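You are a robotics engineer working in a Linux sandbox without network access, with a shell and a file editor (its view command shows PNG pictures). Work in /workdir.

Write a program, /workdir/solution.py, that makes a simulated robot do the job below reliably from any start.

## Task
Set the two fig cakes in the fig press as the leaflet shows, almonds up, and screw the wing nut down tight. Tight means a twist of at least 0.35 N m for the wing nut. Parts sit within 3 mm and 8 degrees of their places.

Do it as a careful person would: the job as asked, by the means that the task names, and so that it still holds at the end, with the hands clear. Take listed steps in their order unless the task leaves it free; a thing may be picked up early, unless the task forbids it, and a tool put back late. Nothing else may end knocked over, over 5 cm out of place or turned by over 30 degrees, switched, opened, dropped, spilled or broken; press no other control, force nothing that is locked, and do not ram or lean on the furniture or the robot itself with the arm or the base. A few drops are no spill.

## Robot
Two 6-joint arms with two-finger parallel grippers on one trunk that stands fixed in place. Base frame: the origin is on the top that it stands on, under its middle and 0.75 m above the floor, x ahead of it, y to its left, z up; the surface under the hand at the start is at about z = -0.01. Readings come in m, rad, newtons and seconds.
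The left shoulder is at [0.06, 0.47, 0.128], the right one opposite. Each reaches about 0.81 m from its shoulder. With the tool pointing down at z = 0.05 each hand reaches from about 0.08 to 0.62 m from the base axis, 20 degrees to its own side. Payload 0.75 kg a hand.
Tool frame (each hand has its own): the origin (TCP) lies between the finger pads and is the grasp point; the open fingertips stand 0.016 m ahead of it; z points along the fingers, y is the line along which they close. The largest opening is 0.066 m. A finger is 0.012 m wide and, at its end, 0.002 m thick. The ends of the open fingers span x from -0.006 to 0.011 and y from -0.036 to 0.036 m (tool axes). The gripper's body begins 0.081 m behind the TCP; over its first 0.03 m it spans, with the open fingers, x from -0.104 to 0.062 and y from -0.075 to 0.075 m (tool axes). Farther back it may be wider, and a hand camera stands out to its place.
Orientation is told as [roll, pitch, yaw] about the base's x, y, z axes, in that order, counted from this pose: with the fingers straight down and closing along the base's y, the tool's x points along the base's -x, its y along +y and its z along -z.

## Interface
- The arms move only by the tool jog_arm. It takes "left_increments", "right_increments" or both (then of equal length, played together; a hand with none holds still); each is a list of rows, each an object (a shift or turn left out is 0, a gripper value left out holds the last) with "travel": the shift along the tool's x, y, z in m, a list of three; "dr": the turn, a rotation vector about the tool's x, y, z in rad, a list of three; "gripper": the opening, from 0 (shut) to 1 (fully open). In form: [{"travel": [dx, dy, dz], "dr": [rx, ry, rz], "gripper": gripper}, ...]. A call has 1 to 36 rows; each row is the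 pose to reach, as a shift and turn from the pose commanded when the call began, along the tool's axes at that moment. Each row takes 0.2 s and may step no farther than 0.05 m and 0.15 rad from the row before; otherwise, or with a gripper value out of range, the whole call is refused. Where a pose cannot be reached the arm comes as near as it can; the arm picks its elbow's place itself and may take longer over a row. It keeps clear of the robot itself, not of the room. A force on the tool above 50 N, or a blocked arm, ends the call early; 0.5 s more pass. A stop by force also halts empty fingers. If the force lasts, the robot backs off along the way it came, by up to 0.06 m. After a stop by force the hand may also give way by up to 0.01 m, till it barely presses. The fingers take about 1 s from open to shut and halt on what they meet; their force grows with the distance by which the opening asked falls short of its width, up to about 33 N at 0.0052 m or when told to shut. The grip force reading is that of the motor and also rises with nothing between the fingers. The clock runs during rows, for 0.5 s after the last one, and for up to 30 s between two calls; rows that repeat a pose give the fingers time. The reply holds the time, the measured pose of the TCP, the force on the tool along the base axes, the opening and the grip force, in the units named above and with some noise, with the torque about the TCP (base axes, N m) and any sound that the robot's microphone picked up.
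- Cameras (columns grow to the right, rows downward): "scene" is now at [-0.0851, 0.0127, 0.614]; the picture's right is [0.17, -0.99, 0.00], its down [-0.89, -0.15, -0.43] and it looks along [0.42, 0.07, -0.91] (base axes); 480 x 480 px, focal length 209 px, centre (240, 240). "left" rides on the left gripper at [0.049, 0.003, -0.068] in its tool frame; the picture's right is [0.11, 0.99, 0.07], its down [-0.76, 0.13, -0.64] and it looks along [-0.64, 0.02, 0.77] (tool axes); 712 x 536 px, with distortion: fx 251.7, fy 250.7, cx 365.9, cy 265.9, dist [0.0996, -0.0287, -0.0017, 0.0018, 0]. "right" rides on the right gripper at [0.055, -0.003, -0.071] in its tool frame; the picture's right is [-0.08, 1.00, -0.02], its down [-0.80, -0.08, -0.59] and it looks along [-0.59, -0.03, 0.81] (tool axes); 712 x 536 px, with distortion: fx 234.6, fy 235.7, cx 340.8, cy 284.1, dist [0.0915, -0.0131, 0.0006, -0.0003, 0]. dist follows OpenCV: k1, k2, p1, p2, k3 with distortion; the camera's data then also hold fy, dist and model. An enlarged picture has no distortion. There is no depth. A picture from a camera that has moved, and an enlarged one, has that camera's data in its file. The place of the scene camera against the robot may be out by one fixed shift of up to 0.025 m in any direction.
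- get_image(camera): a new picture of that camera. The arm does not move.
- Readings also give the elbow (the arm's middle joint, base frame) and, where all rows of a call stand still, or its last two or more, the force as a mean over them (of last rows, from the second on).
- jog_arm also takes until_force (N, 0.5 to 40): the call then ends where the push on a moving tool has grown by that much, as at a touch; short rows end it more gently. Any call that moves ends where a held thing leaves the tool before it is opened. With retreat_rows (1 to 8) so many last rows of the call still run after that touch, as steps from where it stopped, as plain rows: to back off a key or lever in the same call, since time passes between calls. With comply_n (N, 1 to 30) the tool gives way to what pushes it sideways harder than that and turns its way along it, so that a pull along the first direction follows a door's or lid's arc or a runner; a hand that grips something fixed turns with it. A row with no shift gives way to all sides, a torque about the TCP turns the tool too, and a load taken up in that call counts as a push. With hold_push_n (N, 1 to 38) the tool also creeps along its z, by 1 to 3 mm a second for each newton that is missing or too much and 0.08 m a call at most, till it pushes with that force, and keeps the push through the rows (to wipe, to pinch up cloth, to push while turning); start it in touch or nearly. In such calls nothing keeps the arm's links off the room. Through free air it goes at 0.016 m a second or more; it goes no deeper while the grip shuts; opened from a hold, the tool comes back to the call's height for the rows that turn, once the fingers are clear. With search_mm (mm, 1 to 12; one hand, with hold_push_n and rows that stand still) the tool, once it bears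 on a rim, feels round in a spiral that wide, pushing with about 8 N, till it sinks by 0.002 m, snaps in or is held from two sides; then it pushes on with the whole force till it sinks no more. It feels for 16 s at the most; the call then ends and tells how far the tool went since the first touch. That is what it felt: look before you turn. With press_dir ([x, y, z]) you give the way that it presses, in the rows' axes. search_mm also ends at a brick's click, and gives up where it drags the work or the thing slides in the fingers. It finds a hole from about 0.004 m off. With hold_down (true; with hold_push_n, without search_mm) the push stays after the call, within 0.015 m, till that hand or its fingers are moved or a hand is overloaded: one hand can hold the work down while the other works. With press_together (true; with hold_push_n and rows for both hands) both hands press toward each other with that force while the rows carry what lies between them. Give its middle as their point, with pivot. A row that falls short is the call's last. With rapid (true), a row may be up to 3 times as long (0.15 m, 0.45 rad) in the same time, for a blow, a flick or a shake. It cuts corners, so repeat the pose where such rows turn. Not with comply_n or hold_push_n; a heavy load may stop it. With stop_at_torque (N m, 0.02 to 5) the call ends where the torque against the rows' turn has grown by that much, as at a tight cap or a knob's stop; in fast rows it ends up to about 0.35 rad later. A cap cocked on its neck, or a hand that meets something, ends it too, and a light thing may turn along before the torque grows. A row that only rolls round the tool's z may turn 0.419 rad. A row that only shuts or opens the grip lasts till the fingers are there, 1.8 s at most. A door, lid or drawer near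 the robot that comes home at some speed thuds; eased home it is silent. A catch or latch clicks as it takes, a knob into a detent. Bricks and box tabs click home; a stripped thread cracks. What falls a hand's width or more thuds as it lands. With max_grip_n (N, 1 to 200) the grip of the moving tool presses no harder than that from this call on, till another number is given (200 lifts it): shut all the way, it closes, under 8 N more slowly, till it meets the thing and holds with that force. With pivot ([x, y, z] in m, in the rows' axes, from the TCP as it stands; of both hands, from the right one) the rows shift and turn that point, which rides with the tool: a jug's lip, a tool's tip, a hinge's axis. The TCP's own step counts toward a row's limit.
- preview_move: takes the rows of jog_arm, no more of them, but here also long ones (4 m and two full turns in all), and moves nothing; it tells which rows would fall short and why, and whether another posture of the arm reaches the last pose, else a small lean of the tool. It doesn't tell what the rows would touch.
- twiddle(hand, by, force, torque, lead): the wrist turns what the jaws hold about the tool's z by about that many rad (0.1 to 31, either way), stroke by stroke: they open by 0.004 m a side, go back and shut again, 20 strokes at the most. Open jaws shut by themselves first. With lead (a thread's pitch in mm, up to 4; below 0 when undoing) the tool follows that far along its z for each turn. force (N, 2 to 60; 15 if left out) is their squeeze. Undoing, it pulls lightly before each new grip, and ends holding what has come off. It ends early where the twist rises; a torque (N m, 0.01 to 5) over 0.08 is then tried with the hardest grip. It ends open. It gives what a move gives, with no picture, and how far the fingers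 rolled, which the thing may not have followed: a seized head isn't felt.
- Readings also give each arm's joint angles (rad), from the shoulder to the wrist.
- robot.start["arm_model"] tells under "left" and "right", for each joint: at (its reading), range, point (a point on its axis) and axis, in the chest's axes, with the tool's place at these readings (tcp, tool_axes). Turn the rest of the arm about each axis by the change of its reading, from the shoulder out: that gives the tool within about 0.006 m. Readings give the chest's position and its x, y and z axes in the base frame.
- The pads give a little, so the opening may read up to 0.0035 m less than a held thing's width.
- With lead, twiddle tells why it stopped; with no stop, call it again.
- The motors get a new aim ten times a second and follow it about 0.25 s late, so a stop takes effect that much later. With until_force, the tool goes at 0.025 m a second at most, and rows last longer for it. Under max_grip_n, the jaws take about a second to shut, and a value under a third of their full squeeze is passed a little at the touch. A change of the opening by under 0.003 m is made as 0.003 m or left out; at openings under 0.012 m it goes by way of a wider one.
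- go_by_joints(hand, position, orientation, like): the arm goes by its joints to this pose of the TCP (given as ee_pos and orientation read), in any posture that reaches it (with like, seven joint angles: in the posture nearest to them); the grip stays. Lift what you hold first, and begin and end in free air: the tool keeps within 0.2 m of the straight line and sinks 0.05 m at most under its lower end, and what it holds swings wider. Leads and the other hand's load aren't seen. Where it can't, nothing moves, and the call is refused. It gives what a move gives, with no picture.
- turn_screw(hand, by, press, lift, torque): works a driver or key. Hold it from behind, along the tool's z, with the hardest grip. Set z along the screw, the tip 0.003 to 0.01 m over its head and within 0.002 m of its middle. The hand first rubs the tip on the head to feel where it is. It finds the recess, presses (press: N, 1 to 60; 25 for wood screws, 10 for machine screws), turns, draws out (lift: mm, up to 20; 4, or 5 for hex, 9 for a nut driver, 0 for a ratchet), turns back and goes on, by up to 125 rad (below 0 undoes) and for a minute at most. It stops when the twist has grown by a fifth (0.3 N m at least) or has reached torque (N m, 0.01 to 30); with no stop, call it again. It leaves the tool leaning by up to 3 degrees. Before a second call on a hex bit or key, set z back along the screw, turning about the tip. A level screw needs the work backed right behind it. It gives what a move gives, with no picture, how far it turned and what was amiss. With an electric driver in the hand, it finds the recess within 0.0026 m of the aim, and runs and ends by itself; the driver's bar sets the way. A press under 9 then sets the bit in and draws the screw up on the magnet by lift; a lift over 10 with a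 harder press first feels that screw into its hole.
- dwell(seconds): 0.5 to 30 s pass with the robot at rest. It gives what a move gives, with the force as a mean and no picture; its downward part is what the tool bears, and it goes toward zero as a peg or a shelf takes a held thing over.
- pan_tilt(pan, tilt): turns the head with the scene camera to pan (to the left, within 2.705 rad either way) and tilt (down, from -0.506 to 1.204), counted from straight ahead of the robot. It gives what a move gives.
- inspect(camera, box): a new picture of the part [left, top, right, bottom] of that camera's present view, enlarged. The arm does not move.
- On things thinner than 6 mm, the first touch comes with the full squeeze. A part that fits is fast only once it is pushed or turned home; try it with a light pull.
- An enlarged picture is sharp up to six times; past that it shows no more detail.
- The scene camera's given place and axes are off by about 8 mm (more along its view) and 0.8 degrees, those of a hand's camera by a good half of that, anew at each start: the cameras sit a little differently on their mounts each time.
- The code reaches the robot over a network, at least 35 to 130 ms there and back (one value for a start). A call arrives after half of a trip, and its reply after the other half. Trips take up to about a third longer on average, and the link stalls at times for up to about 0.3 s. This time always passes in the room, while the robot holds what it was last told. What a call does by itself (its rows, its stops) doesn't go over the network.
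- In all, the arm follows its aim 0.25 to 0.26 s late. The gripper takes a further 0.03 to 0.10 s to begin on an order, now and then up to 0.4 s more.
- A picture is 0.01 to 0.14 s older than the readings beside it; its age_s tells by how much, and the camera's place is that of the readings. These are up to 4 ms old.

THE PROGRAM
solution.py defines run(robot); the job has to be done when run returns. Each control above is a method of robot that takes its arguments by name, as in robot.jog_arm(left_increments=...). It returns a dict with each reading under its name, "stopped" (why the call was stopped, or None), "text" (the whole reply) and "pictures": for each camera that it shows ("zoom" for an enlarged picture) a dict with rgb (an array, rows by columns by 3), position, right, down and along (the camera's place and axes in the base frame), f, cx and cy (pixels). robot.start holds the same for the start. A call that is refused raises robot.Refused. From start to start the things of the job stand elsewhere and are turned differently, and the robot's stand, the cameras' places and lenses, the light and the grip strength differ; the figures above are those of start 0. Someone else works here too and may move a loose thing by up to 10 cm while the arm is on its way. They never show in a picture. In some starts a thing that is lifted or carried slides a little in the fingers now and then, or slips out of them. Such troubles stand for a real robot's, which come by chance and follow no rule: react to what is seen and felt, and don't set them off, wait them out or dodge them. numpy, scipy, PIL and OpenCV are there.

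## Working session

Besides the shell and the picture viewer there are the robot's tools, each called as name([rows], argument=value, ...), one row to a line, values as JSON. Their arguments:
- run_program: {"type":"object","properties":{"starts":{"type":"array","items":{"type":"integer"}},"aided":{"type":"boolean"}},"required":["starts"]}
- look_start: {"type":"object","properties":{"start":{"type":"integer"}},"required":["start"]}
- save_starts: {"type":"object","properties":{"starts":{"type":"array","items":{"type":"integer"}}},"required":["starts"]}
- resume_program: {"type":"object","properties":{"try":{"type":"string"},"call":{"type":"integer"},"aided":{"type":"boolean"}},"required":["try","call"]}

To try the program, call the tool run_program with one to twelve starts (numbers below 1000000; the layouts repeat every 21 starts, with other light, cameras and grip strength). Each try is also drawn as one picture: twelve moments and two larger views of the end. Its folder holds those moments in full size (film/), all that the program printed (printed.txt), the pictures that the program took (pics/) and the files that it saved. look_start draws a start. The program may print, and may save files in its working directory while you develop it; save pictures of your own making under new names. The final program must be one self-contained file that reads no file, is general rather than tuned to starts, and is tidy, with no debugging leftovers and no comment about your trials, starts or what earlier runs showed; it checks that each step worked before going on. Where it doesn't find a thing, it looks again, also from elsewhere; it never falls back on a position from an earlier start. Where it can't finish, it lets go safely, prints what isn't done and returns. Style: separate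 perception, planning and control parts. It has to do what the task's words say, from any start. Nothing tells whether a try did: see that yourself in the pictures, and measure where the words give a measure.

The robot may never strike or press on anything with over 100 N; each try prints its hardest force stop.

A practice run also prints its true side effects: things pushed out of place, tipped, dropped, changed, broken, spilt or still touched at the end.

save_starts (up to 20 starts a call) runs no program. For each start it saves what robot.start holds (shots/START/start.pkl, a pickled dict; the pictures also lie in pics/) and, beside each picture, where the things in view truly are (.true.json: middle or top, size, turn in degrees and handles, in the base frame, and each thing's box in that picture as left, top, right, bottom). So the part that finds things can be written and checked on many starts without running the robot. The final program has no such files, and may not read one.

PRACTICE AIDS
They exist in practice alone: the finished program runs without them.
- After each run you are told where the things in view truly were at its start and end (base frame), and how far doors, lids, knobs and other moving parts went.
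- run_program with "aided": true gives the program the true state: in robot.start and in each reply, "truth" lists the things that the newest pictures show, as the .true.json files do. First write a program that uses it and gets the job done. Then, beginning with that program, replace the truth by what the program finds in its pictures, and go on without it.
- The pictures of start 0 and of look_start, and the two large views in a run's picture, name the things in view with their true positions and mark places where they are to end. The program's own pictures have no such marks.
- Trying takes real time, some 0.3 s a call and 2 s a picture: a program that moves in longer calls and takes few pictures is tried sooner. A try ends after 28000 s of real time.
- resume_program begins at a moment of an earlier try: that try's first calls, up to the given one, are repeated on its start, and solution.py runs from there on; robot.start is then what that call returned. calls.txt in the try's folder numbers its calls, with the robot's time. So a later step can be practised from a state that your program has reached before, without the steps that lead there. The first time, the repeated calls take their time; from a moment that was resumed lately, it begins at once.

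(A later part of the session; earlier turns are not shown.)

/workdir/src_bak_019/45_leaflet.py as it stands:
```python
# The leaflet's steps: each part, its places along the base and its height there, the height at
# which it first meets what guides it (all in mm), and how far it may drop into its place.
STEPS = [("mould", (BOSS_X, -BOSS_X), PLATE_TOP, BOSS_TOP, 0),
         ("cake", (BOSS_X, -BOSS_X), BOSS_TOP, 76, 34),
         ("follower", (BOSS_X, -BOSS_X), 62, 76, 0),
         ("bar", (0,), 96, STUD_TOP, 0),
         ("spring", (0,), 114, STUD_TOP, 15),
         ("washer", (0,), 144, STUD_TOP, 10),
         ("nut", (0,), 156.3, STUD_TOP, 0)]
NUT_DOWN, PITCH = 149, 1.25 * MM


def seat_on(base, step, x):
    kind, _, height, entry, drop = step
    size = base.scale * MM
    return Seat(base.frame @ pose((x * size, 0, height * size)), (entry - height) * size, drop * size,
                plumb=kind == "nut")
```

```bash
cd /workdir && cat src/45_leaflet.py src/50_control.py src/55_cameras.py exp/debug.py
```

```text
def overhead(kin, point):
    """An upright tool pose at a point, with the camera on the side away from the shoulder."""
    return pose(point, about(2, np.arctan2(*(point - kin.shoulder)[1::-1])) @ TOOL_DOWN)


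def lookout(kin, bearing, distance, spin, lean=0, roll=0):
    """A tool pose high over the table: its bearing from the shoulder toward the middle (degrees),
    its distance (m), and the tool's turn, lean and roll (degrees)."""
    side = np.sign(kin.shoulder[1])
    facing = about(2, -side * bearing * DEG)
    leaning = about(2, side * spin * DEG) @ about(0, side * roll * DEG) @ about(1, -lean * DEG)
    return pose(kin.shoulder * LEVEL + facing @ (distance, 0, 0.24), facing @ leaning @ TOOL_DOWN)


CALIBRATION_POSTURES = [(65, 0.3, 0, -20, 0), (75, 0.46, 0, 0, 0), (55, 0.42, 70, -10, -10),
                        (75, 0.36, 150, 0, 0), (60, 0.22, 60, 10, -15), (80, 0.25, -40, 20, 15),
                        (55, 0.34, -90, -20, 0), (70, 0.47, -160, -20, 0), (70, 0.5, -60, 5, 15)]
LOOKOUTS = [(42, 0.48, 30), (15, 0.38, 0), (70, 0.4, 40)]


@dataclass
class Place:
    """A place in the press: the part, its x on the base and its height there, the height at which
    the part first meets what guides it, and how far it may drop into the place (all in mm)."""

    kind: str
    x: float
    height: float
    entry: float
    drop: float = 0

    def seat(self, base):
        size = base.scale * MM
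        return Seat(base.frame @ pose((self.x * size, 0, self.height * size)),
                    (self.entry - self.height) * size, self.drop * size, plumb=self.kind == "nut")


# The places in the leaflet's order. The nut's is where its thread begins; it ends at NUT_DOWN.
PLACES = [*[Place("mould", x, PLATE_TOP, BOSS_TOP) for x in BOSS_X * SIDES],
          *[Place("cake", x, BOSS_TOP, 76, drop=34) for x in BOSS_X * SIDES],
          *[Place("follower", x, 62, 76) for x in BOSS_X * SIDES],
          Place("bar", 0, 96, STUD_TOP), Place("spring", 0, 114, STUD_TOP, drop=15),
          Place("washer", 0, 144, STUD_TOP, drop=10), Place("nut", 0, 156.3, STUD_TOP)]
NUT_DOWN, PITCH = 149, 1.25 * MM


def choose_part(world, kind, seat):
    """The loose part for a seat: one that has stuck over it, or else the one on its side."""
    side = np.sign(seat.frame[1, 3] - world.base.position[1])
    parts = [thing for thing in world.loose if thing.kind == kind]
    if not parts:
        raise Trouble(f"no {kind} was found")
    return max(parts, key=lambda thing: (np.linalg.norm((thing.middle() - seat.frame[:3, 3])[:2]) < 0.06,
                                         side * thing.position[1]))


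# ======================================================================================
# Control: one arm
# ======================================================================================

class Arm:
    """Moves one arm to true poses, making up for its errors, its sag and its friction.

    Each joint is aimed past its wanted angle by its sag and, in the way that it moves, its
    friction. What error the readings still show is trimmed out: in height by the whole arm,
    sideways by the wrist alone, whose joints stick least.
    """

    MOST_ROWS = 36
    STIFFNESS = np.array([43, 265, 227, 10, 37, 10])  # N m per rad

    def __init__(self, robot, hand):
        self.robot, self.hand = robot, hand
        self.told = self.kin = Kinematics(robot.start["arm_model"][hand], robot.start["chest position"])
        self.load, self.held_width, self.mishaps = None, 0.0, 0
        self.parked = False
        self.last_heights = 0.0, 0.0
        self._read(robot.start)
        self._start_afresh()

    def _read(self, reply):
        self.reply = reply
        rotation = Rotation.from_euler("xyz", self.reading("orientation")).as_matrix() @ TOOL_DOWN
        self.angles = self.told.solve(pose(self.reading("ee_pos"), rotation))

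    def _start_afresh(self):
        """Takes it that the robot holds the arm where it stands, as it does after a stop."""
        self.wanted = self.angles
        self.way, self.wrist_trim, self.height_trim, self.push = np.zeros(6), np.zeros(6), 0.0, 0.0
        self.aim = self._aim_for(self.angles)

    def reading(self, name):
        return np.array(self.reply[f"{self.hand}_{name}"])

    @property
    def tool(self):
        return self.kin.tool(self.angles)

    @property
    def goal(self):
        """The true pose that the tool was last sent to."""
        return self.kin.tool(self.wanted)

    @property
    def width(self):
        return float(self.reading("grip_width"))

    def hold(self, load):
        """Takes note of a thing in the fingers, given in the tool's frame."""
        self.load, self.held_width, self.mishaps = load, self.width, 0

    def grasp(self):
        return Grasp(inverse(self.load.frame), self.width)

    def _check_load(self):
        if self.load and self.width < 0.5 * self.held_width:
            lost, self.load = self.load, None
            raise Trouble(f"the {lost.kind} slipped out of the {self.hand} hand")

    def riders(self):
        """The hand and its load, in the tool's frame."""
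        return [Thing("hand", hand_shape(self.width), pose())] + [self.load] * (self.load is not None)

    def points(self):
        """Points all over the hand and its load, in the tool's frame."""
        return np.vstack([hand_points(self.width)] + [
            load.outward(skin(load.solids, 12) / MM) for load in self.riders()[1:]])

    def _aim_for(self, wanted):
        self.way = np.clip(self.way + (wanted - self.wanted) / 0.002, -1, 1)
        self.wanted = wanted
        tool = self.told.tool(wanted)
        lever = np.linalg.norm((tool[:3, 3] - 0.15 * tool[:3, 2] - self.told.shoulder)[:2])
        sag = np.array([0, -38 * lever, -10, 0, 0, 0]) * 1e-3
        friction = np.array([2, 26 * lever, 5, 0.5, 1.5, 1.5]) * 1e-3
        trimmed = self.told.solve(raised(tool, self.height_trim))
        trimmed = wanted if np.isnan(trimmed).any() else trimmed
        sinks = (tool[2, 3] - self.told.tool(wanted + 1e-4 * np.eye(6))[:, 2, 3]) / 1e-4
        return trimmed + sag + self.way * friction + self.wrist_trim + self.push * sinks / self.STIFFNESS

    def _call(self, control, **arguments):
        try:
            self._read(getattr(self.robot, control)(**arguments))
        except self.robot.Refused as refusal:
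            raise Trouble(f"the {self.hand} arm refused: {refusal}") from refusal

    def _jog(self, rows, **options):
        self._call("jog_arm", **{f"{self.hand}_increments": rows}, **options)

    def play(self, path, push=None, **options):
        """Runs through joint angles, one to a row; tells why the call was stopped, if it was.

        From the first rows on, and until another is given, the tool bears down with the force `push`.
        """
        begin, self.parked, aims = inverse(self.told.tool(self.aim)), False, []
        for wanted in path:
            self.push += 0 if push is None else np.clip(push - self.push, -7, 7)
            aims.append(self._aim_for(wanted))
        self._jog([{"travel": step[:3, 3].tolist(), "dr": turn_vector(step[:3, :3]).tolist()}
                   for step in begin @ self.told.tool(np.array(aims))], **options)
        self.aim = aims[-1]
        stopped = "a pose was out of reach" if "out of reach" in self.reply["text"] else self.reply["stopped"]
        if stopped:
            self._start_afresh()
        self._check_load()
        return stopped

    def jump(self, target):
        """Goes through free air by the robot's own planner; after that the aim is known exactly."""
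        self._start_afresh()
        self.aim = self._aim_for(self.kin.solve(target))
        told = self.told.tool(self.aim)
        orientation = Rotation.from_matrix(told[:3, :3] @ TOOL_DOWN).as_euler("xyz")
        self._call("go_by_joints", hand=self.hand, position=told[:3, 3].tolist(),
                   orientation=orientation.tolist())

    def follow(self, path, pace=0.03):
        """Goes along a list of joint angles, easing in and out; pace is the longest row."""
        self.last_heights = self.goal[2, 3], self.tool[2, 3]
        path = np.vstack([self.wanted, path])
        tools = self.kin.tool(path)
        steps = inverse(tools[:-1]) @ tools[1:]
        effort = np.maximum(np.linalg.norm(steps[:, :3, 3], axis=1) / pace,
                            np.linalg.norm(turn_vector(steps[:, :3, :3]), axis=1) / 0.11)
        along = np.concatenate([[0], np.cumsum(effort + 1e-9)])
        calls = int(along[-1] // (self.MOST_ROWS - 4)) + 1
        for begin, end in itertools.pairwise(np.linspace(0, along[-1], calls + 1)):
            count = int(np.ceil(end - begin + min(2, end - begin)))
            speed = np.minimum(np.minimum(np.arange(count), np.arange(count)[::-1]) + 1, 3)
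            marks = begin + (end - begin) * np.cumsum(speed) / speed.sum()
            stopped = self.play(np.stack([np.interp(marks, along, column) for column in path.T], axis=1))
            if stopped or np.linalg.norm(self.miss()) > 25 * MM:
                self.give_way()
                if np.linalg.norm(self.miss()) > 20 * MM:
                    self._start_afresh()
                raise Trouble(f"the {self.hand} arm was stopped: {stopped or 'it fell short'}")

    def swing(self, target):
        """Turns all joints evenly until the tool is at a pose."""
        self.follow(np.linspace(self.wanted, self.kin.solve(target), 13)[1:], pace=0.035)

    def slide(self, target, pace=0.012):
        """Goes straight to a pose."""
        step = inverse(self.goal) @ target
        shares = np.linspace(0, 1, 13)[1:, None]
        turns = Rotation.from_rotvec(shares * turn_vector(step[:3, :3])).as_matrix()
        path = self.kin.solve(self.goal @ pose(shares * step[:3, 3], turns))
        if self.kin.spare(path).min() < 0:
            raise Trouble(f"the {self.hand} arm does not reach")
        self.follow(path, pace)

    def miss(self):
        return self.goal[:3, 3] - self.tool[:3, 3]

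    def held_up(self):
        """Whether something keeps the tool from sinking; friction alone shows as a smaller force."""
        lag = -self.miss()[2]
        return lag > 7 * MM or (lag > 2 * MM and self.reading("force")[2] > 8)

    def trim(self, sideways=0.7, upward=0.7):
        """Takes a share of the present miss into the aim of the moves to come.

        A tool that has run ahead in height, and only waits for its goal, needs no trim.
        """
        sent, gone = self.goal[2, 3] - self.last_heights[0], self.tool[2, 3] - self.last_heights[1]
        if abs(gone) < 0.5 * MM and self.miss()[2] * sent < 0:
            upward = 0.0
        swings = (self.kin.tool(self.angles + 1e-4 * np.eye(6)[3:5])[:, :3, 3] - self.tool[:3, 3]) / 1e-4
        change = np.linalg.solve(np.vstack([swings, UP]).T, self.miss() * (sideways, sideways, upward))
        self.wrist_trim[3:5] = np.clip(self.wrist_trim[3:5] + change[:2], -0.03, 0.03)
        self.height_trim = np.clip(self.height_trim + change[2], -15 * MM, 15 * MM)

    def approach(self, target, free, within=0.5 * MM):
        """Comes down to a pose in ever shorter steps, trimming after each.

        Above the height `free` over the pose nothing can be in the way; below, it feels for that.
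        """
        gap = max(self.goal[2, 3] - target[2, 3], free + 10 * MM)
        self.slide(raised(target, gap))
        for _ in range(60):
            guarded = gap <= free + 1e-6
            aligned = np.linalg.norm(self.miss()[:2]) < within
            if not guarded:
                gap = max(free, gap - np.clip((gap - free) / 2, 4 * MM, 25 * MM))
            else:
                gap = max(0, gap - (4 * MM if aligned or gap > 7 * MM else 1 * MM))
            self.slide(raised(target, gap))
            if guarded and self.held_up():
                raise Trouble(f"something is in the way of the {self.hand} hand")
            self.trim()
            if gap == 0:
                return

    def press_down(self, target, gentle=0.0):
        """Sinks toward a pose until it is there or is held up; tells how high over it the tool is."""
        start = self.goal[2, 3] - target[2, 3]
        gap = start
        while gap > 0:
            gap = max(0, gap - (2 * MM if start - gap < gentle else 4 * MM))
            self.slide(raised(target, gap))
            if self.held_up():
                break
            self.trim(sideways=0.4, upward=0.3 * (self.reading("force")[2] < 5))
        return self.tool[2, 3] - target[2, 3]

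    def rise(self, height):
        """Goes straight up, in short steps at first."""
        start = self.goal
        for gap in (*[gap for gap in np.array([3, 7, 13, 22, 35, 50]) * MM if gap < height], height):
            self.slide(raised(start, gap))
            self.trim(sideways=0.5, upward=0.3)

    def settle(self, target):
        """Makes a small move, and trims until the tool stands there."""
        for _ in range(4):
            self.slide(target)
            if np.linalg.norm(self.miss() * (1, 1, 0.5)) < 0.6 * MM:
                break
            self.trim(upward=0.5)

    def twist(self, angle, advance=0.0, **options):
        """Turns the tool about its z, while it advances along it; tells whether it was stopped."""
        shares = np.linspace(0, 1, int(abs(angle) / 0.125) + 2)[1:]
        steps = pose(np.outer(shares, advance * UP), about(2, shares * angle))
        return bool(self.play(self.kin.solve(self.goal @ steps), **options))

    def give_way(self):
        """Stops straining: the place where the arm stands becomes its goal."""
        rows = int(np.abs(self.angles - self.wanted).sum() / 0.05) + 1
        self.play(np.linspace(self.wanted, self.angles, rows + 1)[1:self.MOST_ROWS])

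    def push_down(self, force):
        """Bears down with a force from now on, and with none sideways."""
        if self.play([self.wanted] * 4, push=force):
            raise Trouble(f"the {self.hand} arm was stopped")

    def rest(self, seconds=0.5):
        self._call("dwell", seconds=seconds)
        self._check_load()

    def open_to(self, width):
        self._jog([{"gripper": float(np.clip(width / OPENING, 0, 1))}] * 2)
        self.load = None

    def grip(self, force):
        self._jog([{"gripper": 0.0}] * 4, max_grip_n=force)


# ======================================================================================
# Control: taking pictures
# ======================================================================================

class Cameras:
    """Takes pictures and, once there is a calibration, gives them their cameras' true poses."""

    TILE = 100

    def __init__(self, robot):
        self.robot = robot
        self.calibration = None
        self.lenses = {}

    def picture(self, camera):
        self.lenses[camera] = self.robot.get_image(camera=camera)["pictures"][camera]
        return View(self.lenses[camera])

    def _enlarged(self, camera, box):
        return View(self.robot.inspect(camera=camera, box=[int(edge) for edge in box])["pictures"]["zoom"])

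    def scene_tiles(self, area):
        """Enlarged pictures of the scene camera that together cover an area of the table."""
        whole = View(self.lenses["scene"], self.calibration and self.calibration.scene_camera)
        pixels = whole.project(np.array(list(itertools.product(*np.transpose(area), (-0.01, 0.04)))))[0]
        low, high = np.maximum(pixels.min(axis=0), 0), np.minimum(pixels.max(axis=0), whole.size)
        starts = [np.linspace(a, b - self.TILE, int((b - a - 6) // (self.TILE - 6)) + 1)
                  for a, b in zip(low, high)]
        corners = np.clip(list(itertools.product(*starts)), 0, whole.size - self.TILE).astype(int)
        ground = whole.project(np.mgrid[(*(slice(a, b, 30j) for a, b in np.transpose(area)),
                                         slice(-0.01, 0.04, 2j))].reshape(3, -1).T)[0]
        tiles = [self._enlarged("scene", [*corner, *corner + self.TILE]) for corner in corners
                 if np.all((ground > corner) & (ground < corner + self.TILE), axis=1).any()]
        return self.from_scene(tiles)

    def from_scene(self, views):
        for view in views if self.calibration else ():
            view.frame = self.calibration.scene_camera
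        return views

    def on_hand(self, hand):
        """A hand's camera, in the tool's frame."""
        return View(self.lenses[hand], self.calibration.mount(hand))

    def _by_hand(self, hand, box):
        view = self._enlarged(hand, box)
        view.frame = self.calibration.hand_camera(hand, self.calibration.angles_at(hand, view))
        return view

    def hand_tiles(self, arm):
        """Enlarged pictures that together cover what an arm's camera sees."""
        arm.rest()
        size = self.on_hand(arm.hand).size
        return [self._by_hand(arm.hand, [*size * corner, *size * np.add(corner, 0.36)])
                for corner in itertools.product((0, 0.32, 0.64), repeat=2)]

    def close_up(self, arm, points, border):
        """An enlarged picture, by an arm's camera, of some points and a border around them."""
        arm.rest()
        camera = self.on_hand(arm.hand)
        around = border * np.vstack([camera.frame[:3, :2].T, -camera.frame[:3, :2].T])
        pixels = camera.project((carry(inverse(arm.tool), points)[:, None] + around).reshape(-1, 3))[0]
        low, high = np.clip([pixels.min(axis=0), pixels.max(axis=0)], 0, camera.size)
        half = camera.size * max(np.max((high - low) / camera.size), 1 / 6) / 2
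        middle = np.clip((low + high) / 2, half, camera.size - half)
        return self._by_hand(arm.hand, [*middle - half, *middle + half])




# ---- development harness ----
import pickle, time, sys, traceback, functools
np.set_printoptions(precision=1, suppress=True, linewidth=200)
DBG = dict(n=0, calls=0, depth=0, fits=[], t0=time.time())
def log(*a): print('%4d' % DBG['calls'], ' ' * DBG['depth'], *a, flush=True)
def dpose(a, b):
    return 'd=%s r=%s' % ((b.middle() - a.middle()) / MM, turn_vector(b.frame[:3, :3] @ a.frame[:3, :3].T) / DEG)
def ddraw(v, t, others):
    im = (255 * (v.rgb[..., ::-1] / 255.) ** 0.8).astype(np.uint8).copy()
    p, _ = t.outline(v.eye, max(1.0, t.radius() / MM / 25)); px, s = v.project(p)
    for o in list(others) + v.riders: s &= ~o.hides(p, v.eye)
    for u in px[s]: cv2.circle(im, tuple(int(x) for x in np.round(u * 16)), 18, (0, 255, 0), -1, cv2.LINE_AA, 4)
    return im
def lean_view(v):
    w = copy.copy(v); w.__dict__.pop('slopes', None); w.rgb = cv2.imencode('.jpg', v.rgb, [1, 95])[1]; return w
def state(arm, tag):
    log(tag, 'tool', arm.tool[:3, 3] / MM, 'miss', arm.miss() / MM, 'q6 %.0f' % (arm.angles[5] / DEG), 'lag %.1f' % ((arm.aim - arm.angles)[5] / DEG), 'F', arm.reading('force'), 'T', arm.reading('wrist_torque').round(2).tolist(), 'w %.1f' % (arm.width / MM))
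def nut_truth(robot, hand):
    r = robot.get_image(camera=hand); T = r['truth']
    T = T if isinstance(T, list) else sum((v if isinstance(v, list) else v.get('things', []) for v in T.values() if isinstance(v, (list, dict))), [])
    log('TRUTH', [(t['name'][-4:], t['centre'], t['yaw'], t['tilt'], t['foot_top_z']) for t in T if t['name'] in ('wing nut', 'press base', 'brass washer')])
def install():
    G = globals(); fit0 = fit
    def fit1(thing, views, freedom, others=(), **k):
        out = fit0(thing, views, freedom, others, **k)
        if views[0].size[0] > 500 and thing.kind != 'fingers' and not k:
            DBG['n'] += 1
            log('fit#%d %s q=%.2f %s' % (DBG['n'], thing.kind, out.quality, dpose(thing, out)))
            cv2.imwrite('f%03d.jpg' % DBG['n'], np.hstack([cv2.resize(ddraw(v, out, [o for o in others if o is not thing]), (712, 536)) for v in views]))
            DBG['fits'].append((DBG['n'], copy.copy(thing), [lean_view(v) for v in views], freedom, [copy.copy(o) for o in others if o is not thing], copy.copy(out)))
        return out
    G['fit'] = fit1
    def wrap_(cls, name, before=None, after=None):
        if not hasattr(cls, name): return
        f = getattr(cls, name)
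        def g(self, *a, **k):
            if before: log(name, before(self, *a, **k))
            DBG['depth'] += 1
            try: r = f(self, *a, **k)
            finally: DBG['depth'] -= 1
            if after: log(name, '->', after(self, r))
            return r
        setattr(cls, name, g)
    TR = []
    def trace(self, r):
        s = ' '.join('%.0f:%.1f/%.1f/%.0f' % t for t in TR); TR.clear(); return '%s | %s F=%s' % ('' if r is None else np.round(r / MM, 1), s, self.reading('force'))
    s0 = Arm.slide
    def s1(self, *a, **k):
        s0(self, *a, **k); m = self.miss() / MM; TR.append((self.goal[2, 3] / MM, np.hypot(*m[:2]), -m[2], self.reading('force')[2]))
    Arm.slide = s1
    for n in ('approach', 'press_down', 'rise', 'wiggle'): wrap_(Arm, n, None, trace)
    wrap_(Calibration, 'polish', None, lambda s, r: '%s %s %s' % ([len(s.matches[i][0]) if i in s.matches else 0 for i in range(len(s.shots))], *[s._arm_errors(h)[:6] / DEG for h in HANDS]))
    wrap_(Arm, 'twist', None, lambda a, r: 'z %.1f miss %s q6 %.0f Fz %.0f Tz %.2f w %.1f' % (a.tool[2, 3] / MM, a.miss() / MM, a.angles[5] / DEG, a.reading('force')[2], a.reading('wrist_torque')[2], a.width / MM))
    wrap_(Arm, 'grip', None, lambda s, r: 'w=%.1f f=%s' % (s.width / MM, s.reading('finger_force')))
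    wrap_(Planner, 'next_move', None, lambda s, m: '%s cost %.1f lean %.0f w %.1f to %s' % (m.hand, m.cost, np.degrees(np.arccos(-m.grasp.frame[2, 2])) * np.sign(m.grasp.frame[2, 0]), m.grasp.width / MM, m.seat.frame[:3, 3] / MM))
    wrap_(Job, 'fill', lambda s, p: '======== %s %s  t=%.0f cpu=%.0f' % (p.kind, p.x, time.time() - DBG['t0'], time.process_time()) + checkpoint(s, '%d' % DBG['calls']))
    wrap_(Job, 'finish', lambda s: checkpoint(s, '%d' % DBG['calls']), lambda s, r: 'nut at %s' % s.world.base.inward(s.world.press[-1].position))
    wrap_(Job, 'recover', lambda s: checkpoint(s, '%d' % DBG['calls']))
    wrap_(Job, 'press_yaw', None, lambda s, r: '%.1f' % (r / DEG))
    wrap_(Job, 'tighten', None, lambda s, r: r)
    wrap_(Arm, 'push_down', lambda a, f: 'Tz %.2f Fz %.0f' % (a.reading('wrist_torque')[2], a.reading('force')[2]), lambda a, r: 'Tz %.2f Fz %.0f miss %s' % (a.reading('wrist_torque')[2], a.reading('force')[2], a.miss() / MM))
    h0 = Seat.holds
    def h1(s, t):
        e = inverse(s.frame) @ t.frame; r = h0(s, t)
        log('holds', t.kind, r, (t.middle() - t.at(s.frame).middle()) / MM, 'tilt %.1f spin %.1f' % (tilt_of(e) / DEG, wrap(yaw_of(e), np.pi) / DEG)); return r
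    Seat.holds = h1
    def t1(s, *a): Exception.__init__(s, *a); log('TROUBLE', *a, ' '.join('%.0f:%.1f/%.1f/%.0f' % t for t in TR[-12:])); TR.clear()
    Trouble.__init__ = t1
    wrap_(Job, 'see_load', None, lambda s, r: [(a.load.middle() / MM, a.load.frame[:3, 2] / DEG, 'w', a.width / MM) for a in s.arms.values() if a.load])
    wrap_(Job, 'aim_at_seat', None, lambda s, r: r.frame[:3, 3] / MM)
    for n in ('prepare', 'recover'):
        wrap_(Job, n, None, lambda s, r: 'scale %.3f table %.1f ' % (s.world.scale, s.world.table / MM) + ', '.join('%s %s t%.0f q%.2f' % (t.kind, np.round(t.middle() / MM).astype(int), tilt_of(t.frame) / DEG, t.quality) for t in s.world.things[3:]))
def checkpoint(job, name, extra=None):
    j = copy.copy(job); j.arms = {h: copy.copy(a) for h, a in job.arms.items()}; j.cameras = copy.copy(job.cameras); j.cameras.robot = None
    for a in j.arms.values(): a.robot = None
    c = j.cameras.calibration = copy.copy(job.cameras.calibration); c.shots = c.matches = c.reference = None
    c.top = View(dict(job.cameras.lenses['scene'], rgb=np.zeros((2, 2, 3))), c.top.frame)
    import io
    class P(pickle.Pickler):
        def persistent_id(self, o): return o.__name__ if isinstance(o, type) and globals().get(o.__name__) is o else None
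    with open('ck_%s.pkl' % name, 'wb') as f: P(f).dump((j, [e for e in extra or () if not isinstance(e, Arm)], DBG['calls']))
    return ''
def ddump(o, name):
    class P(pickle.Pickler):
        def persistent_id(self, o): return o.__name__ if isinstance(o, type) and globals().get(o.__name__) is o else None
    with open(name, 'wb') as f: P(f).dump(o)
def dload(name):
    class U(pickle.Unpickler):
        def persistent_load(self, n): return globals()[n]
    return U(open(name, 'rb')).load()
def restore(robot, name):
    job, extra, DBG['calls'] = dload(name); job.cameras.robot = robot
    for a in job.arms.values(): a.robot = robot
    return job, extra
class Spy:
    def __init__(self, robot): self.r = robot; self.start = robot.start; self.Refused = robot.Refused; self.scene = []
    def __getattr__(self, n):
        def f(**k):
            DBG['calls'] += 1; r = getattr(self.r, n)(**k)
            if k.get('camera') == 'scene':
                for p in r['pictures'].values(): self.scene.append((DBG['calls'], dict(p, rgb=cv2.imencode('.jpg', np.ascontiguousarray(p['rgb'], dtype=np.uint8), [1, 96])[1])))
            odd = {key: v for key, v in r.items() if v and ('sound' in key or 'heard' in key or key == 'stopped' or 'short' in key)}
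            odd.update({'text': l for l in r['text'].split('\n') if n != 'get_image' and n != 'inspect' and not l.startswith(('left', 'right', 'chest', 'head', 'clock', 'stopped'))})
            if odd: log('!!', n, odd)
            return r
        return f
Job.SETBACKS = 7
def main(robot): run_plain(robot)
run_plain = run
def run(robot):
    out = sys.stdout; sys.stdout = open('out.txt', 'w'); install(); spy = Spy(robot); pickle.dump({k: v for k, v in robot.start.items() if k != 'pictures'}, open('start.pkl', 'wb'))
    try: main(spy)
    except Exception: traceback.print_exc(file=sys.stdout)
    finally:
        log('end t=%.0f cpu=%.0f' % (time.time() - DBG['t0'], time.process_time())); ddump((DBG['fits'], spy.scene), 'fits.pkl'); sys.stdout = out
        print(''.join(l[:160].rstrip() + '\n' for l in open('out.txt').readlines()[-3:]))
```

```bash
cd /workdir && cat src/20_views.py src/25_fit.py src/27_search.py; cat tools/sub.py
```

```text
# ======================================================================================
# Perception: pictures and self-calibration
# ======================================================================================

class View:
    """A picture with its lens and its camera's pose (x right, y down, z along the view)."""

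    def __init__(self, picture, frame=None):
        self.rgb = np.ascontiguousarray(picture["rgb"], dtype=np.uint8)
        self.size = np.array(self.rgb.shape[1::-1])
        self.focal = np.array([picture["f"], picture.get("fy", picture["f"])])
        self.centre = np.array([picture["cx"], picture["cy"]]) - 0.5
        self.dist = np.array(picture.get("dist", np.zeros(5)), float)
        left, _, right = np.linalg.svd(np.stack([picture[k] for k in ("right", "down", "along")], 1))
        self.told = pose(picture["position"], left @ right)
        self.frame = self.told if frame is None else frame
        self.riders = []

    @property
    def eye(self):
        return self.frame[:3, 3]

    def project(self, points):
        """Pixels of points, and whether they lie in the picture."""
        local = (points - self.eye) @ self.frame[:3, :3]
        flat = local[..., :2] / np.maximum(local[..., 2:], 1e-3)
        seen = local[..., 2] > 0.01
        if self.dist.any():
            x, y = flat[..., 0], flat[..., 1]
            k1, k2, p1, p2 = self.dist[:4]
            rr = np.minimum(x * x + y * y, 2.6)
            seen &= rr < 2.6
            gain = 1 + rr * (k1 + k2 * rr)
            flat = np.stack([x * gain + 2 * p1 * x * y + p2 * (rr + 2 * x * x),
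                             y * gain + 2 * p2 * x * y + p1 * (rr + 2 * y * y)], axis=-1)
        pixels = self.centre + self.focal * flat
        return pixels, seen & np.all((pixels > 1) & (pixels < self.size - 2), axis=-1)

    def sample(self, points):
        """Colours at a grid of points, and where they are in the picture."""
        pixels, seen = self.project(points)
        return cv2.remap(self.rgb, pixels.astype(np.float32), None, cv2.INTER_LINEAR), seen


def stretched(camera, squash):
    """A camera's pose as seen from a squashed thing, were all space stretched to undo the squash."""
    return pose(camera[:3, 3] / squash, squash[:, None] * camera[:3, :3])


def meet_level(frame, rays, height):
    """Where rays, given in a camera's frame, meet a level plane."""
    rays = rays @ frame[:3, :3].T
    return frame[:3, 3] + rays * (height - frame[2, 3]) / rays[..., 2:]


def blur(image, sigma):
    return cv2.GaussianBlur(image, (0, 0), sigma)


def slopes(image, sigma):
    """How the colours change from pixel to pixel, to the right and downward."""
    light = blur(np.log(image.astype(np.float32) + 20), sigma)
    return [cv2.Sobel(light, -1, dx, 1 - dx, scale=1 / 8) for dx in (1, 0)]


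@lru_cache(maxsize=4)
def slopes_of(view):
    return slopes(view.rgb, 1.0)


class TopView:
    """Pictures laid out on a level plane, one cell to the mm; rows run along x."""

    CORNER = np.array([-0.2, -0.65])
    SHAPE = (1000, 1400)
    WAYS = 8

    def __init__(self, views, height):
        self.views, self.height, self.frame = views, height, views[0].frame
        self.rgb = np.zeros(self.SHAPE + (3,), np.uint8)
        self.source = np.zeros(self.SHAPE, np.uint8)
        cells = np.stack(np.indices(self.SHAPE, np.int16), axis=-1)
        for number, view in enumerate(views, 1):
            rows, columns = 10 * np.array(np.nonzero(view.project(self.points(cells[::10, ::10]))[1]))
            for row in range(max(rows.min() - 20, 0), min(rows.max() + 20, len(cells)), 100) if len(rows) else ():
                part = np.s_[row:row + 100, max(columns.min() - 20, 0):columns.max() + 20]
                colours, seen = view.sample(self.points(cells[part]))
                self.rgb[part][seen] = colours[seen]
                self.source[part][seen] = number

    def points(self, cells):
        level = np.full(cells.shape[:-1] + (1,), self.height)
        return np.concatenate([self.CORNER + MM * cells, level], axis=-1)

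    def rays(self, cells):
        return carry(inverse(self.frame), self.points(cells))

    @cached_property
    def edges(self):
        """How strong an edge runs through each cell, and its direction."""
        cos = sin = 0
        for channel in cv2.split(self.rgb):
            dy, dx = slopes(channel, 0.8)
            cos, sin = cos + dy * dy - dx * dx, sin - 2 * dx * dy
        step = np.hypot(cos, sin) ** 0.5
        seams = cv2.morphologyEx(self.source, cv2.MORPH_GRADIENT, np.ones((7, 7))) > 0
        return ~seams * step / (step + 0.04), np.arctan2(sin, cos) / 2


def grain(rgb, usable):
    """The fine pattern of a picture, evened out in brightness and contrast."""
    weight = usable.astype(np.float32)
    light = np.log(rgb.astype(np.float32) + 10).mean(axis=-1)

    def mean(image, sigma):
        return blur(image * weight, sigma) / (blur(weight, sigma) + 1e-4)

    fine = mean(light, 0.9) - mean(light, 4)
    return weight * fine / np.sqrt(mean(fine * fine, 5) + 0.003 ** 2)


def match_patches(pattern, usable, reference, reach, half):
    """Finds patches of one pattern in another: their cells in both, and each match's sharpness."""
    margin = half + reach
    whole = cv2.blur(usable.astype(np.float32), (2 * half + 1,) * 2) > 0.9
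    found = []
    for i, j in margin + 20 * np.argwhere(whole[margin:-margin:20, margin:-margin:20]):
        fit = cv2.matchTemplate(reference[i - margin:i + margin + 1, j - margin:j + margin + 1],
                                pattern[i - half:i + half + 1, j - half:j + half + 1],
                                cv2.TM_CCOEFF_NORMED)
        a, b = np.unravel_index(fit.argmax(), fit.shape)
        if fit[a, b] < 0.3 or min(a, b) == 0 or max(a, b) == 2 * reach:
            continue
        c = fit[a - 1:a + 2, b - 1:b + 2].astype(float)
        mixed = (c[0, 2] + c[2, 0] - c[0, 0] - c[2, 2]) / 4
        bend = np.array([[2 * c[1, 1] - c[0, 1] - c[2, 1], mixed],
                         [mixed, 2 * c[1, 1] - c[1, 0] - c[1, 2]]])
        if np.linalg.eigvalsh(bend)[0] > 1e-3:
            peak = np.linalg.solve(bend, [(c[2, 1] - c[0, 1]) / 2, (c[1, 2] - c[1, 0]) / 2])
            found.append(((i, j), np.clip(peak, -1, 1) + (i + a - reach, j + b - reach),
                          np.linalg.cholesky(bend / 0.25).T))
    return [np.array(column, float) for column in zip(*found)]


class Calibration:
    """The arms' errors, the cameras' true mounts and the table's height.

    They are fitted so that the table's grain, as the hand cameras see it from several
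    postures, falls on the grain that the scene camera sees.
    """

    SCENE_SPREAD = [15 * MM] * 3 + [0.7 * DEG] * 3 + [8 * MM]
    JOINT_SPREAD = [2 * DEG, 0.6 * DEG, 0.6 * DEG, 4 * DEG, 2 * DEG, 2 * DEG]
    FOOT_SPREAD = [2.5 * MM, 2.5 * MM, 1 * MM, 0.4 * DEG, 0.4 * DEG]
    MOUNT_SPREAD = [4 * MM] * 3 + [0.3 * DEG] * 3
    USUAL_TABLE = -0.006

    def __init__(self, arms, scene_views):
        self.arms = arms
        self.spread = np.array(self.SCENE_SPREAD + 2 * (self.JOINT_SPREAD + self.FOOT_SPREAD + self.MOUNT_SPREAD))
        self.errors = np.zeros(len(self.spread))
        self.top = TopView(scene_views, self.USUAL_TABLE)
        self.reference = grain(self.top.rgb, self.top.source > 0)
        self.told_mounts, self.mounts = {}, {}
        self.shots = []
        self.matches = {}

    @property
    def table(self):
        return self.USUAL_TABLE + self.errors[6]

    @property
    def scene_camera(self):
        return self.top.frame @ pose(self.errors[:3], turn(self.errors[3:6]))

    def _arm_errors(self, hand):
        return self.errors[7:].reshape(2, -1)[HANDS.index(hand)]

    def true_arm(self, hand):
        """The kinematics that lead from the read angles to the tool's true pose."""
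        return self.arms[hand].with_errors(*np.split(self._arm_errors(hand)[:11], [6, 9]))

    def mount(self, hand):
        """The hand camera's true pose in the tool's frame."""
        error = self._arm_errors(hand)[11:]
        return self.mounts[hand] @ pose(error[:3], turn(error[3:]))

    def hand_camera(self, hand, angles):
        return self.true_arm(hand).tool(angles) @ self.mount(hand)

    def angles_at(self, hand, view):
        """The read joint angles at a picture; its camera's axes are finer than the readings."""
        return self.arms[hand].solve(view.told @ inverse(self.told_mounts[hand]))

    def add(self, hand, shots):
        """Takes in a hand's pictures, each with its joint angles; tells in how many the table was known again."""
        angles, view = shots[0]
        self.told_mounts.setdefault(hand, inverse(self.arms[hand].tool(angles)) @ view.told)
        self.mounts.setdefault(hand, self.told_mounts[hand])
        self.shots += [(hand, self.angles_at(hand, view), view) for _, view in shots]
        for swing in np.array([0, 5, -5, 0]) * DEG:
            for index in range(len(self.shots) - len(shots), len(self.shots)):
                reach, swing = (20, 0.0) if self.matched(hand) >= 2 else (60, swing)
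                if index not in self.matches and self._match(index, reach, 26, 2.5, 0.2, swing):
                    self._solve()
                    self._match(index, 6, 18, 1.2, 0.45)
                    self._solve()
        return self.matched(hand)

    def matched(self, hand):
        return sum(self.shots[index][0] == hand for index in self.matches)

    def polish(self):
        """Pins each camera's place by its open fingers, matches all pictures anew, and fits again."""
        fingers = Thing("fingers", hand_shape(OPENING)[:2], pose())
        for number, hand in enumerate(HANDS):
            views = [view for owner, _, view in self.shots if owner == hand][:4]
            for view in views:
                view.frame = self.mount(hand)
            seen = fit(fingers, views, freedom(level=1 * MM, height=1 * MM))
            if seen.quality > 0.3:
                self.mounts[hand] = shifted(self.mount(hand), -seen.position)
                self._arm_errors(hand)[11:] = 0
                self.spread[7:].reshape(2, -1)[number, 11:14] = 0.15 * MM
        self._solve()
        for index in range(len(self.shots)):
            self._match(index, 5, 18, 0.9, 0.4)
        self._solve()

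    def _match(self, index, reach, half, tolerance, share, swing=0.0):
        hand, angles, view = self.shots[index]
        frame = self.hand_camera(hand, angles)
        view.frame = pose(frame[:3, 3], about(2, swing) @ frame[:3, :3])
        cells = np.stack(np.indices(np.array(TopView.SHAPE) // 4), axis=-1) * 4 + 1.5
        ground = meet_level(self.scene_camera, self.top.rays(cells), self.table)
        pixels, seen = view.project(ground)
        seen &= unit(view.eye - ground)[..., 2] > 0.55
        size = TopView.SHAPE[::-1]
        laid = cv2.remap(view.rgb, cv2.resize(pixels.astype(np.float32), size), None, cv2.INTER_LINEAR)
        seen = cv2.resize(seen.astype(np.float32), size) > 0.99
        light = laid.max(axis=-1)
        usable = seen & (cv2.erode(light, np.ones((7, 7))) > 0.55 * np.percentile(light[seen], 80))
        self.matches.pop(index, None)
        found = match_patches(grain(laid, usable), usable, self.reference, reach, half)
        if not found or len(found[0]) < 25:
            return False
        own, known, sharpness = found
        agree = cv2.findHomography(own, known, cv2.RANSAC, tolerance, maxIters=5000)[1][:, 0] > 0
        if agree.sum() < max(25, share * len(own)):
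            return False
        ground = meet_level(self.scene_camera, self.top.rays(own[agree]), self.table)
        self.matches[index] = (carry(inverse(view.frame), ground),
                               self.top.rays(known[agree]), sharpness[agree])
        return True

    def _misses(self, scaled):
        self.errors = scaled * self.spread
        scene, out = self.scene_camera, []
        for index, (own, known, sharpness) in self.matches.items():
            camera = self.hand_camera(*self.shots[index][:2])
            miss = meet_level(camera, own, self.table) - meet_level(scene, known, self.table)
            miss = np.einsum("nij,nj->ni", sharpness, miss[:, :2]).ravel() / (0.3 * MM)
            out.append(0.3 * miss / (1 + miss * miss) ** 0.25)
        return np.concatenate(out + [scaled])

    def _solve(self):
        result = least_squares(self._misses, self.errors / self.spread, max_nfev=40, ftol=1e-5)
        self.errors = result.x * self.spread


# ======================================================================================
# Perception: fitting a shape to the edges in pictures
# ======================================================================================

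def find_edges(view, pixels, normals, reach, most=6):
    """Colour steps across each outline point: their offsets in pixels and strengths, 0 to 1."""
    offsets = np.arange(-int(reach) - 2, int(reach) + 3)
    spots = (pixels[:, None] + offsets[:, None] * normals[:, None]).astype(np.float32)
    dx, dy = [cv2.remap(slope, spots, None, cv2.INTER_LINEAR) for slope in slopes_of(view)]
    nx, ny = normals[:, 0, None, None], normals[:, 1, None, None]
    across = np.linalg.norm(dx * nx + dy * ny, axis=-1)
    along = np.linalg.norm(dy * nx - dx * ny, axis=-1)[:, 1:-1]
    before, here, after = across[:, :-2], across[:, 1:-1], across[:, 2:]
    step = np.maximum(here - 1.5 * along, 0) * (here > before) * (here >= after)
    places = offsets[1:-1] + np.clip(0.5 * (before - after) / (before - 2 * here + after - 1e-9), -1, 1)
    best = np.argsort(-step, axis=1)[:, :most]
    step = np.take_along_axis(step, best, axis=1)
    return np.take_along_axis(places, best, axis=1), step / (step + 0.015)


def outline_evidence(thing, view, others, reach, spacing):
    """For each outline point in sight: how it moves with the thing, and the edges found near it.

    Moves are a shift, a turn and a growth about the thing's middle. Offsets are in m.
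    """
    points, tangents = thing.outline(view.eye, spacing)
    seen = view.project(points)[1]
    for other in others:
        seen &= ~other.hides(points, view.eye)
    for rider in view.riders:
        seen &= ~rider.hides(points, view.eye, 0.8)
    points, tangents = points[seen], tangents[seen]
    if len(points) < 4:
        return None
    pixels = view.project(points)[0]
    flow = (view.project(points[:, None] + 1e-5 * np.eye(3))[0] - pixels[:, None]) / 1e-5
    normals = unit(np.einsum("ni,nij->nj", tangents, flow))[:, ::-1] * (1, -1)
    push = np.einsum("nij,nj->ni", flow, normals)
    pixel = 1 / np.linalg.norm(push, axis=1)
    push, arms = unit(push), points - thing.middle()
    moves = np.column_stack([push, np.cross(arms, push), np.sum(arms * push, axis=1)])
    places, strengths = find_edges(view, pixels, normals, max(reach / np.median(pixel), 3))
    return moves, places * pixel[:, None], strengths, pixel


def moved(thing, step):
    middle = thing.middle()
    rotation, growth = turn(step[3:6]), 1 + step[6]
    position = middle + step[:3] + growth * rotation @ (thing.position - middle)
    return replace(thing, frame=pose(position, rotation @ thing.frame[:3, :3]),
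                   scale=thing.scale * growth)


def best_random_step(moves, places, strengths, home, width, tolerance, rng):
    """Searches, with shrinking random steps, for the step that lays most points on edges."""
    best = np.zeros(moves.shape[1])
    span = np.abs(places).max() + 3 * tolerance
    marks = np.linspace(-span, span, 161)
    for shrink, count in ((1.0, 3000), (0.45, 800), (0.2, 800), (0.1, 400)):
        blurred = tolerance * (0.4 + 1.2 * shrink)
        table = np.max(strengths[..., None] * np.exp(
            -0.5 * ((places[..., None] - marks) / blurred) ** 2), axis=1)
        steps = np.vstack([best, best + width * shrink * rng.normal(size=(count, len(best)))])
        slots = np.clip((steps @ moves.T + span) * (80 / span) + 0.5, 0, 160).astype(int)
        scores = table[np.arange(len(table)), slots].mean(axis=1)
        best = steps[np.argmax(scores - 0.002 * np.sum((steps - home) ** 2, axis=1))]
    return best


def fit(thing, views, freedom, others=(), points=350, in_sight=0.15):
    """Moves a thing until its outline lies on the pictures' edges.

    Each row of freedom is a likely error of the first guess: a shift, a turn and a growth.
    The quality of the result is the share of its outline that edges bear out.
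    """
    rng = np.random.default_rng(0)
    others = [other for other in others if other is not thing]
    spacing = max(len(thing.outline(views[0].eye, 2.0)[0]) * 2.0 / points, 0.5)
    points = len(thing.outline(views[0].eye, spacing)[0])
    doubt = np.linalg.norm(freedom * ([1] * 3 + [0.7 * thing.radius()] * 4), axis=1).max()
    gone, quality = np.zeros(len(freedom)), 0.0
    for width in (1.0, 0.35, 0.12, 0.0, 0.0):
        found = [outline_evidence(thing, view, others, 3 * width * doubt + 1.2 * MM, spacing)
                 for view in views]
        if not any(found):
            return replace(thing, quality=0.0)
        moves, places, strengths, pixel = joined([part for part in found if part])
        moves, step = moves @ freedom.T, np.zeros(len(freedom))
        fine = np.hypot(0.6 * pixel, 0.15 * MM)
        if width:
            tolerance = max(0.3 * width * doubt, np.median(fine))
            step = best_random_step(moves, places, strengths, -gone, width, tolerance, rng)
        for loose in (2.0, 1.5, 1.0, 1.0) if width < 0.2 else ():
            misses = places - (moves @ step)[:, None]
            support = strengths * np.exp(-0.5 * (misses / (loose * fine[:, None])) ** 2)
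            miss = np.take_along_axis(misses, support.argmax(axis=1)[:, None], axis=1)[:, 0]
            weighted = moves.T * support.max(axis=1) / fine ** 2 * 0.3
            step = step + np.linalg.solve(weighted @ moves + np.eye(len(step)),
                                          weighted @ miss - gone - step)
            quality = support.max(axis=1).sum() / max(len(miss), in_sight * points)
        thing, gone = moved(thing, step @ freedom), gone + step
    return replace(thing, quality=quality)


def freedom(level=0.0, height=0.0, tilt=0.0, yaw=0.0, growth=0.0):
    rows = np.diag([level, level, height, tilt, tilt, yaw, growth])
    return rows[rows.any(axis=1)]


def along_sight(thing, camera, length):
    """The freedom of a thing to be nearer to a camera, or farther from it."""
    return np.append(length * unit(thing.middle() - camera[:3, 3]), np.zeros(4))


def best_fit(guesses, views, doubt, others=()):
    """The one of several first guesses that the pictures bear out best."""
    return max((fit(guess, views, doubt, others, points=200) for guess in guesses),
               key=lambda found: found.quality)


def with_almonds(cake, views):
    """The cake, turned end for end and about its axis so that its almonds lie as they are seen."""
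    ends = [cake, cake.at(cake.frame @ pose(CAKE_TOP * cake.scale * MM * UP, about(0, np.pi)))]
    near, view = max(itertools.product(ends, views),
                     key=lambda pair: pair[0].frame[:3, 2] @ unit(pair[1].eye - cake.middle()))
    angles = np.arange(0, 360, 6) * DEG
    colours = view.sample(near.outward(about(2, angles) @ (ALMOND_RING, 0, CAKE_TOP))[None])[0][0]
    wave = np.mean(np.log(colours + 10.0).mean(axis=-1) * np.exp(5j * angles))
    if abs(wave) < 0.05:
        return ends[near is cake]
    return near.at(near.frame @ pose(rotation=about(2, np.angle(wave) / 5)))


# ======================================================================================
# Perception: searching the table for a thing
# ======================================================================================

def spread_edges(top, cells):
    """The top view's edges in each direction, widened by so many cells, less what is usual around them."""
    disc = cv2.getStructuringElement(cv2.MORPH_ELLIPSE, (2 * int(cells / 2) + 1,) * 2)
    strength, direction = top.edges
    spread = np.empty((top.WAYS, *top.SHAPE), np.float32)
    for way in range(top.WAYS):
        wide = blur(cv2.dilate(strength * cv2.pow(np.cos(direction - way * np.pi / top.WAYS), 8), disc), 0.4 * cells)
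        spread[way] = wide - 0.7 * cv2.blur(wide, (int(10 * cells),) * 2)
    return spread


def likely_places(top, poses, area, stride):
    """Slides a thing, in each of some poses, over an area; the best places, block by block."""
    eye, found = top.frame[:3, 3], []
    edges = spread_edges(top, stride / MM * (eye[2] - top.height) / (eye[2] - poses[0].position[2]))
    lines = [np.arange(low, high, stride) for low, high in np.transpose(area)]
    blocks = [np.array_split(line, len(line) // 64 + 1) for line in lines]
    for xs, ys, thing in itertools.product(*blocks, poses):
        centre = np.array([xs.mean(), ys.mean(), 0])
        points, tangents = thing.outline(eye - centre, 2.2 * stride / MM)
        gain = (eye[2] - top.height) / (eye[2] - points[:, 2:])
        rays = points + centre - eye
        flat = tangents - rays * tangents[:, 2:] / rays[:, 2:]
        ways = np.round(np.arctan2(flat[:, 1], flat[:, 0]) * top.WAYS / np.pi).astype(int) % top.WAYS
        rows, columns = [
            np.clip((eye[i] + gain * (line + points[:, i, None] - eye[i]) - top.CORNER[i]) / MM + 0.5,
                    0, top.SHAPE[i] - 1).astype(int) for i, line in enumerate((xs, ys))]
        cells = ((ways[:, None] * top.SHAPE[0] + rows) * top.SHAPE[1])[:, :, None] + columns[:, None]
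        scores = edges.take(cells).mean(axis=0)
        for _ in range(2):
            i, j = np.unravel_index(scores.argmax(), scores.shape)
            found.append((scores[i, j], thing, (xs[i], ys[j], 0)))
            scores[max(i - 8, 0):i + 9, max(j - 8, 0):j + 9] = -1
    for score, thing, place in sorted(found, key=lambda item: -item[0]):
        yield replace(thing, frame=shifted(thing.frame, place), quality=score)


def overlap(a, b):
    """Whether two things would have to stand in one another."""
    def holds(one, other):
        middle = one.inward(other.middle())
        return any(np.max(solid.planes[0] @ middle - solid.planes[1]) < 1 for solid in one.solids)

    return holds(a, b) or holds(b, a)


def in_line(thing, other, eye):
    """Whether an eye sees a thing mostly within the outline of another."""
    beyond = eye + 1.3 * (thing.outline(eye, 4.0)[0] - eye)
    return other.hides(beyond, eye, 2.0).mean() > 0.55


def views_of(thing, views):
    points = np.vstack([thing.outline(views[0].eye, 10.0)[0], thing.middle()])
    return [view for view in views if view.project(points)[1].any()] or views[:1]


def search(top, models, area, known=(), tries=5, growth=0.0, depth=0.0, settle=None):
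    """Looks for any of some models, each resting at x = y = 0, under all turns; best first.

    settle, if given, moves a first guess along the line of sight onto what lies under it.
    """
    radius = models[0].radius()
    stride = max(1.5 * MM, 0.042 * radius + 0.6 * MM)
    poses = []
    for model in models:
        period = PERIODS[model.kind] if abs(model.frame[2, 2]) > 0.99 else 2 * np.pi
        yaws = np.linspace(0, period, int(period * radius / (1.7 * stride)) + 1, endpoint=False)
        poses += [model.at(frame) for frame in pose(rotation=about(2, yaws)) @ model.frame]
    guesses = []
    for guess in likely_places(top, poses, area, stride):
        guess = settle(guess, top.frame[:3, 3]) if settle else guess
        near = [other for other in guesses if np.linalg.norm(other.middle() - guess.middle()) < radius / 2]
        if not near and not any(overlap(guess, other) for other in known):
            guesses.append(guess)
        if len(guesses) == tries:
            break
    doubt = freedom(level=0.7 * stride, yaw=stride / radius, growth=growth)
    found = [fit(guess, views_of(guess, top.views), np.vstack([doubt, along_sight(guess, top.frame, depth)]),
                 known, points=200, in_sight=0.6) for guess in guesses]
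    return sorted(found, key=lambda thing: -thing.quality)


def sub(f,a,b,n=1):
    f=f if f.startswith('/') else '/workdir/'+f
    s=open(f).read(); assert s.count(a)>=1,(f,a); open(f,'w').write(s.replace(a,b) if n==0 else s.replace(a,b,n))
def between(f,a,b,new):
    f='/workdir/'+f; s=open(f).read(); i=s.index(a); j=s.index(b,i+1) if b else len(s); open(f,'w').write(s[:i]+new+s[j:])
```

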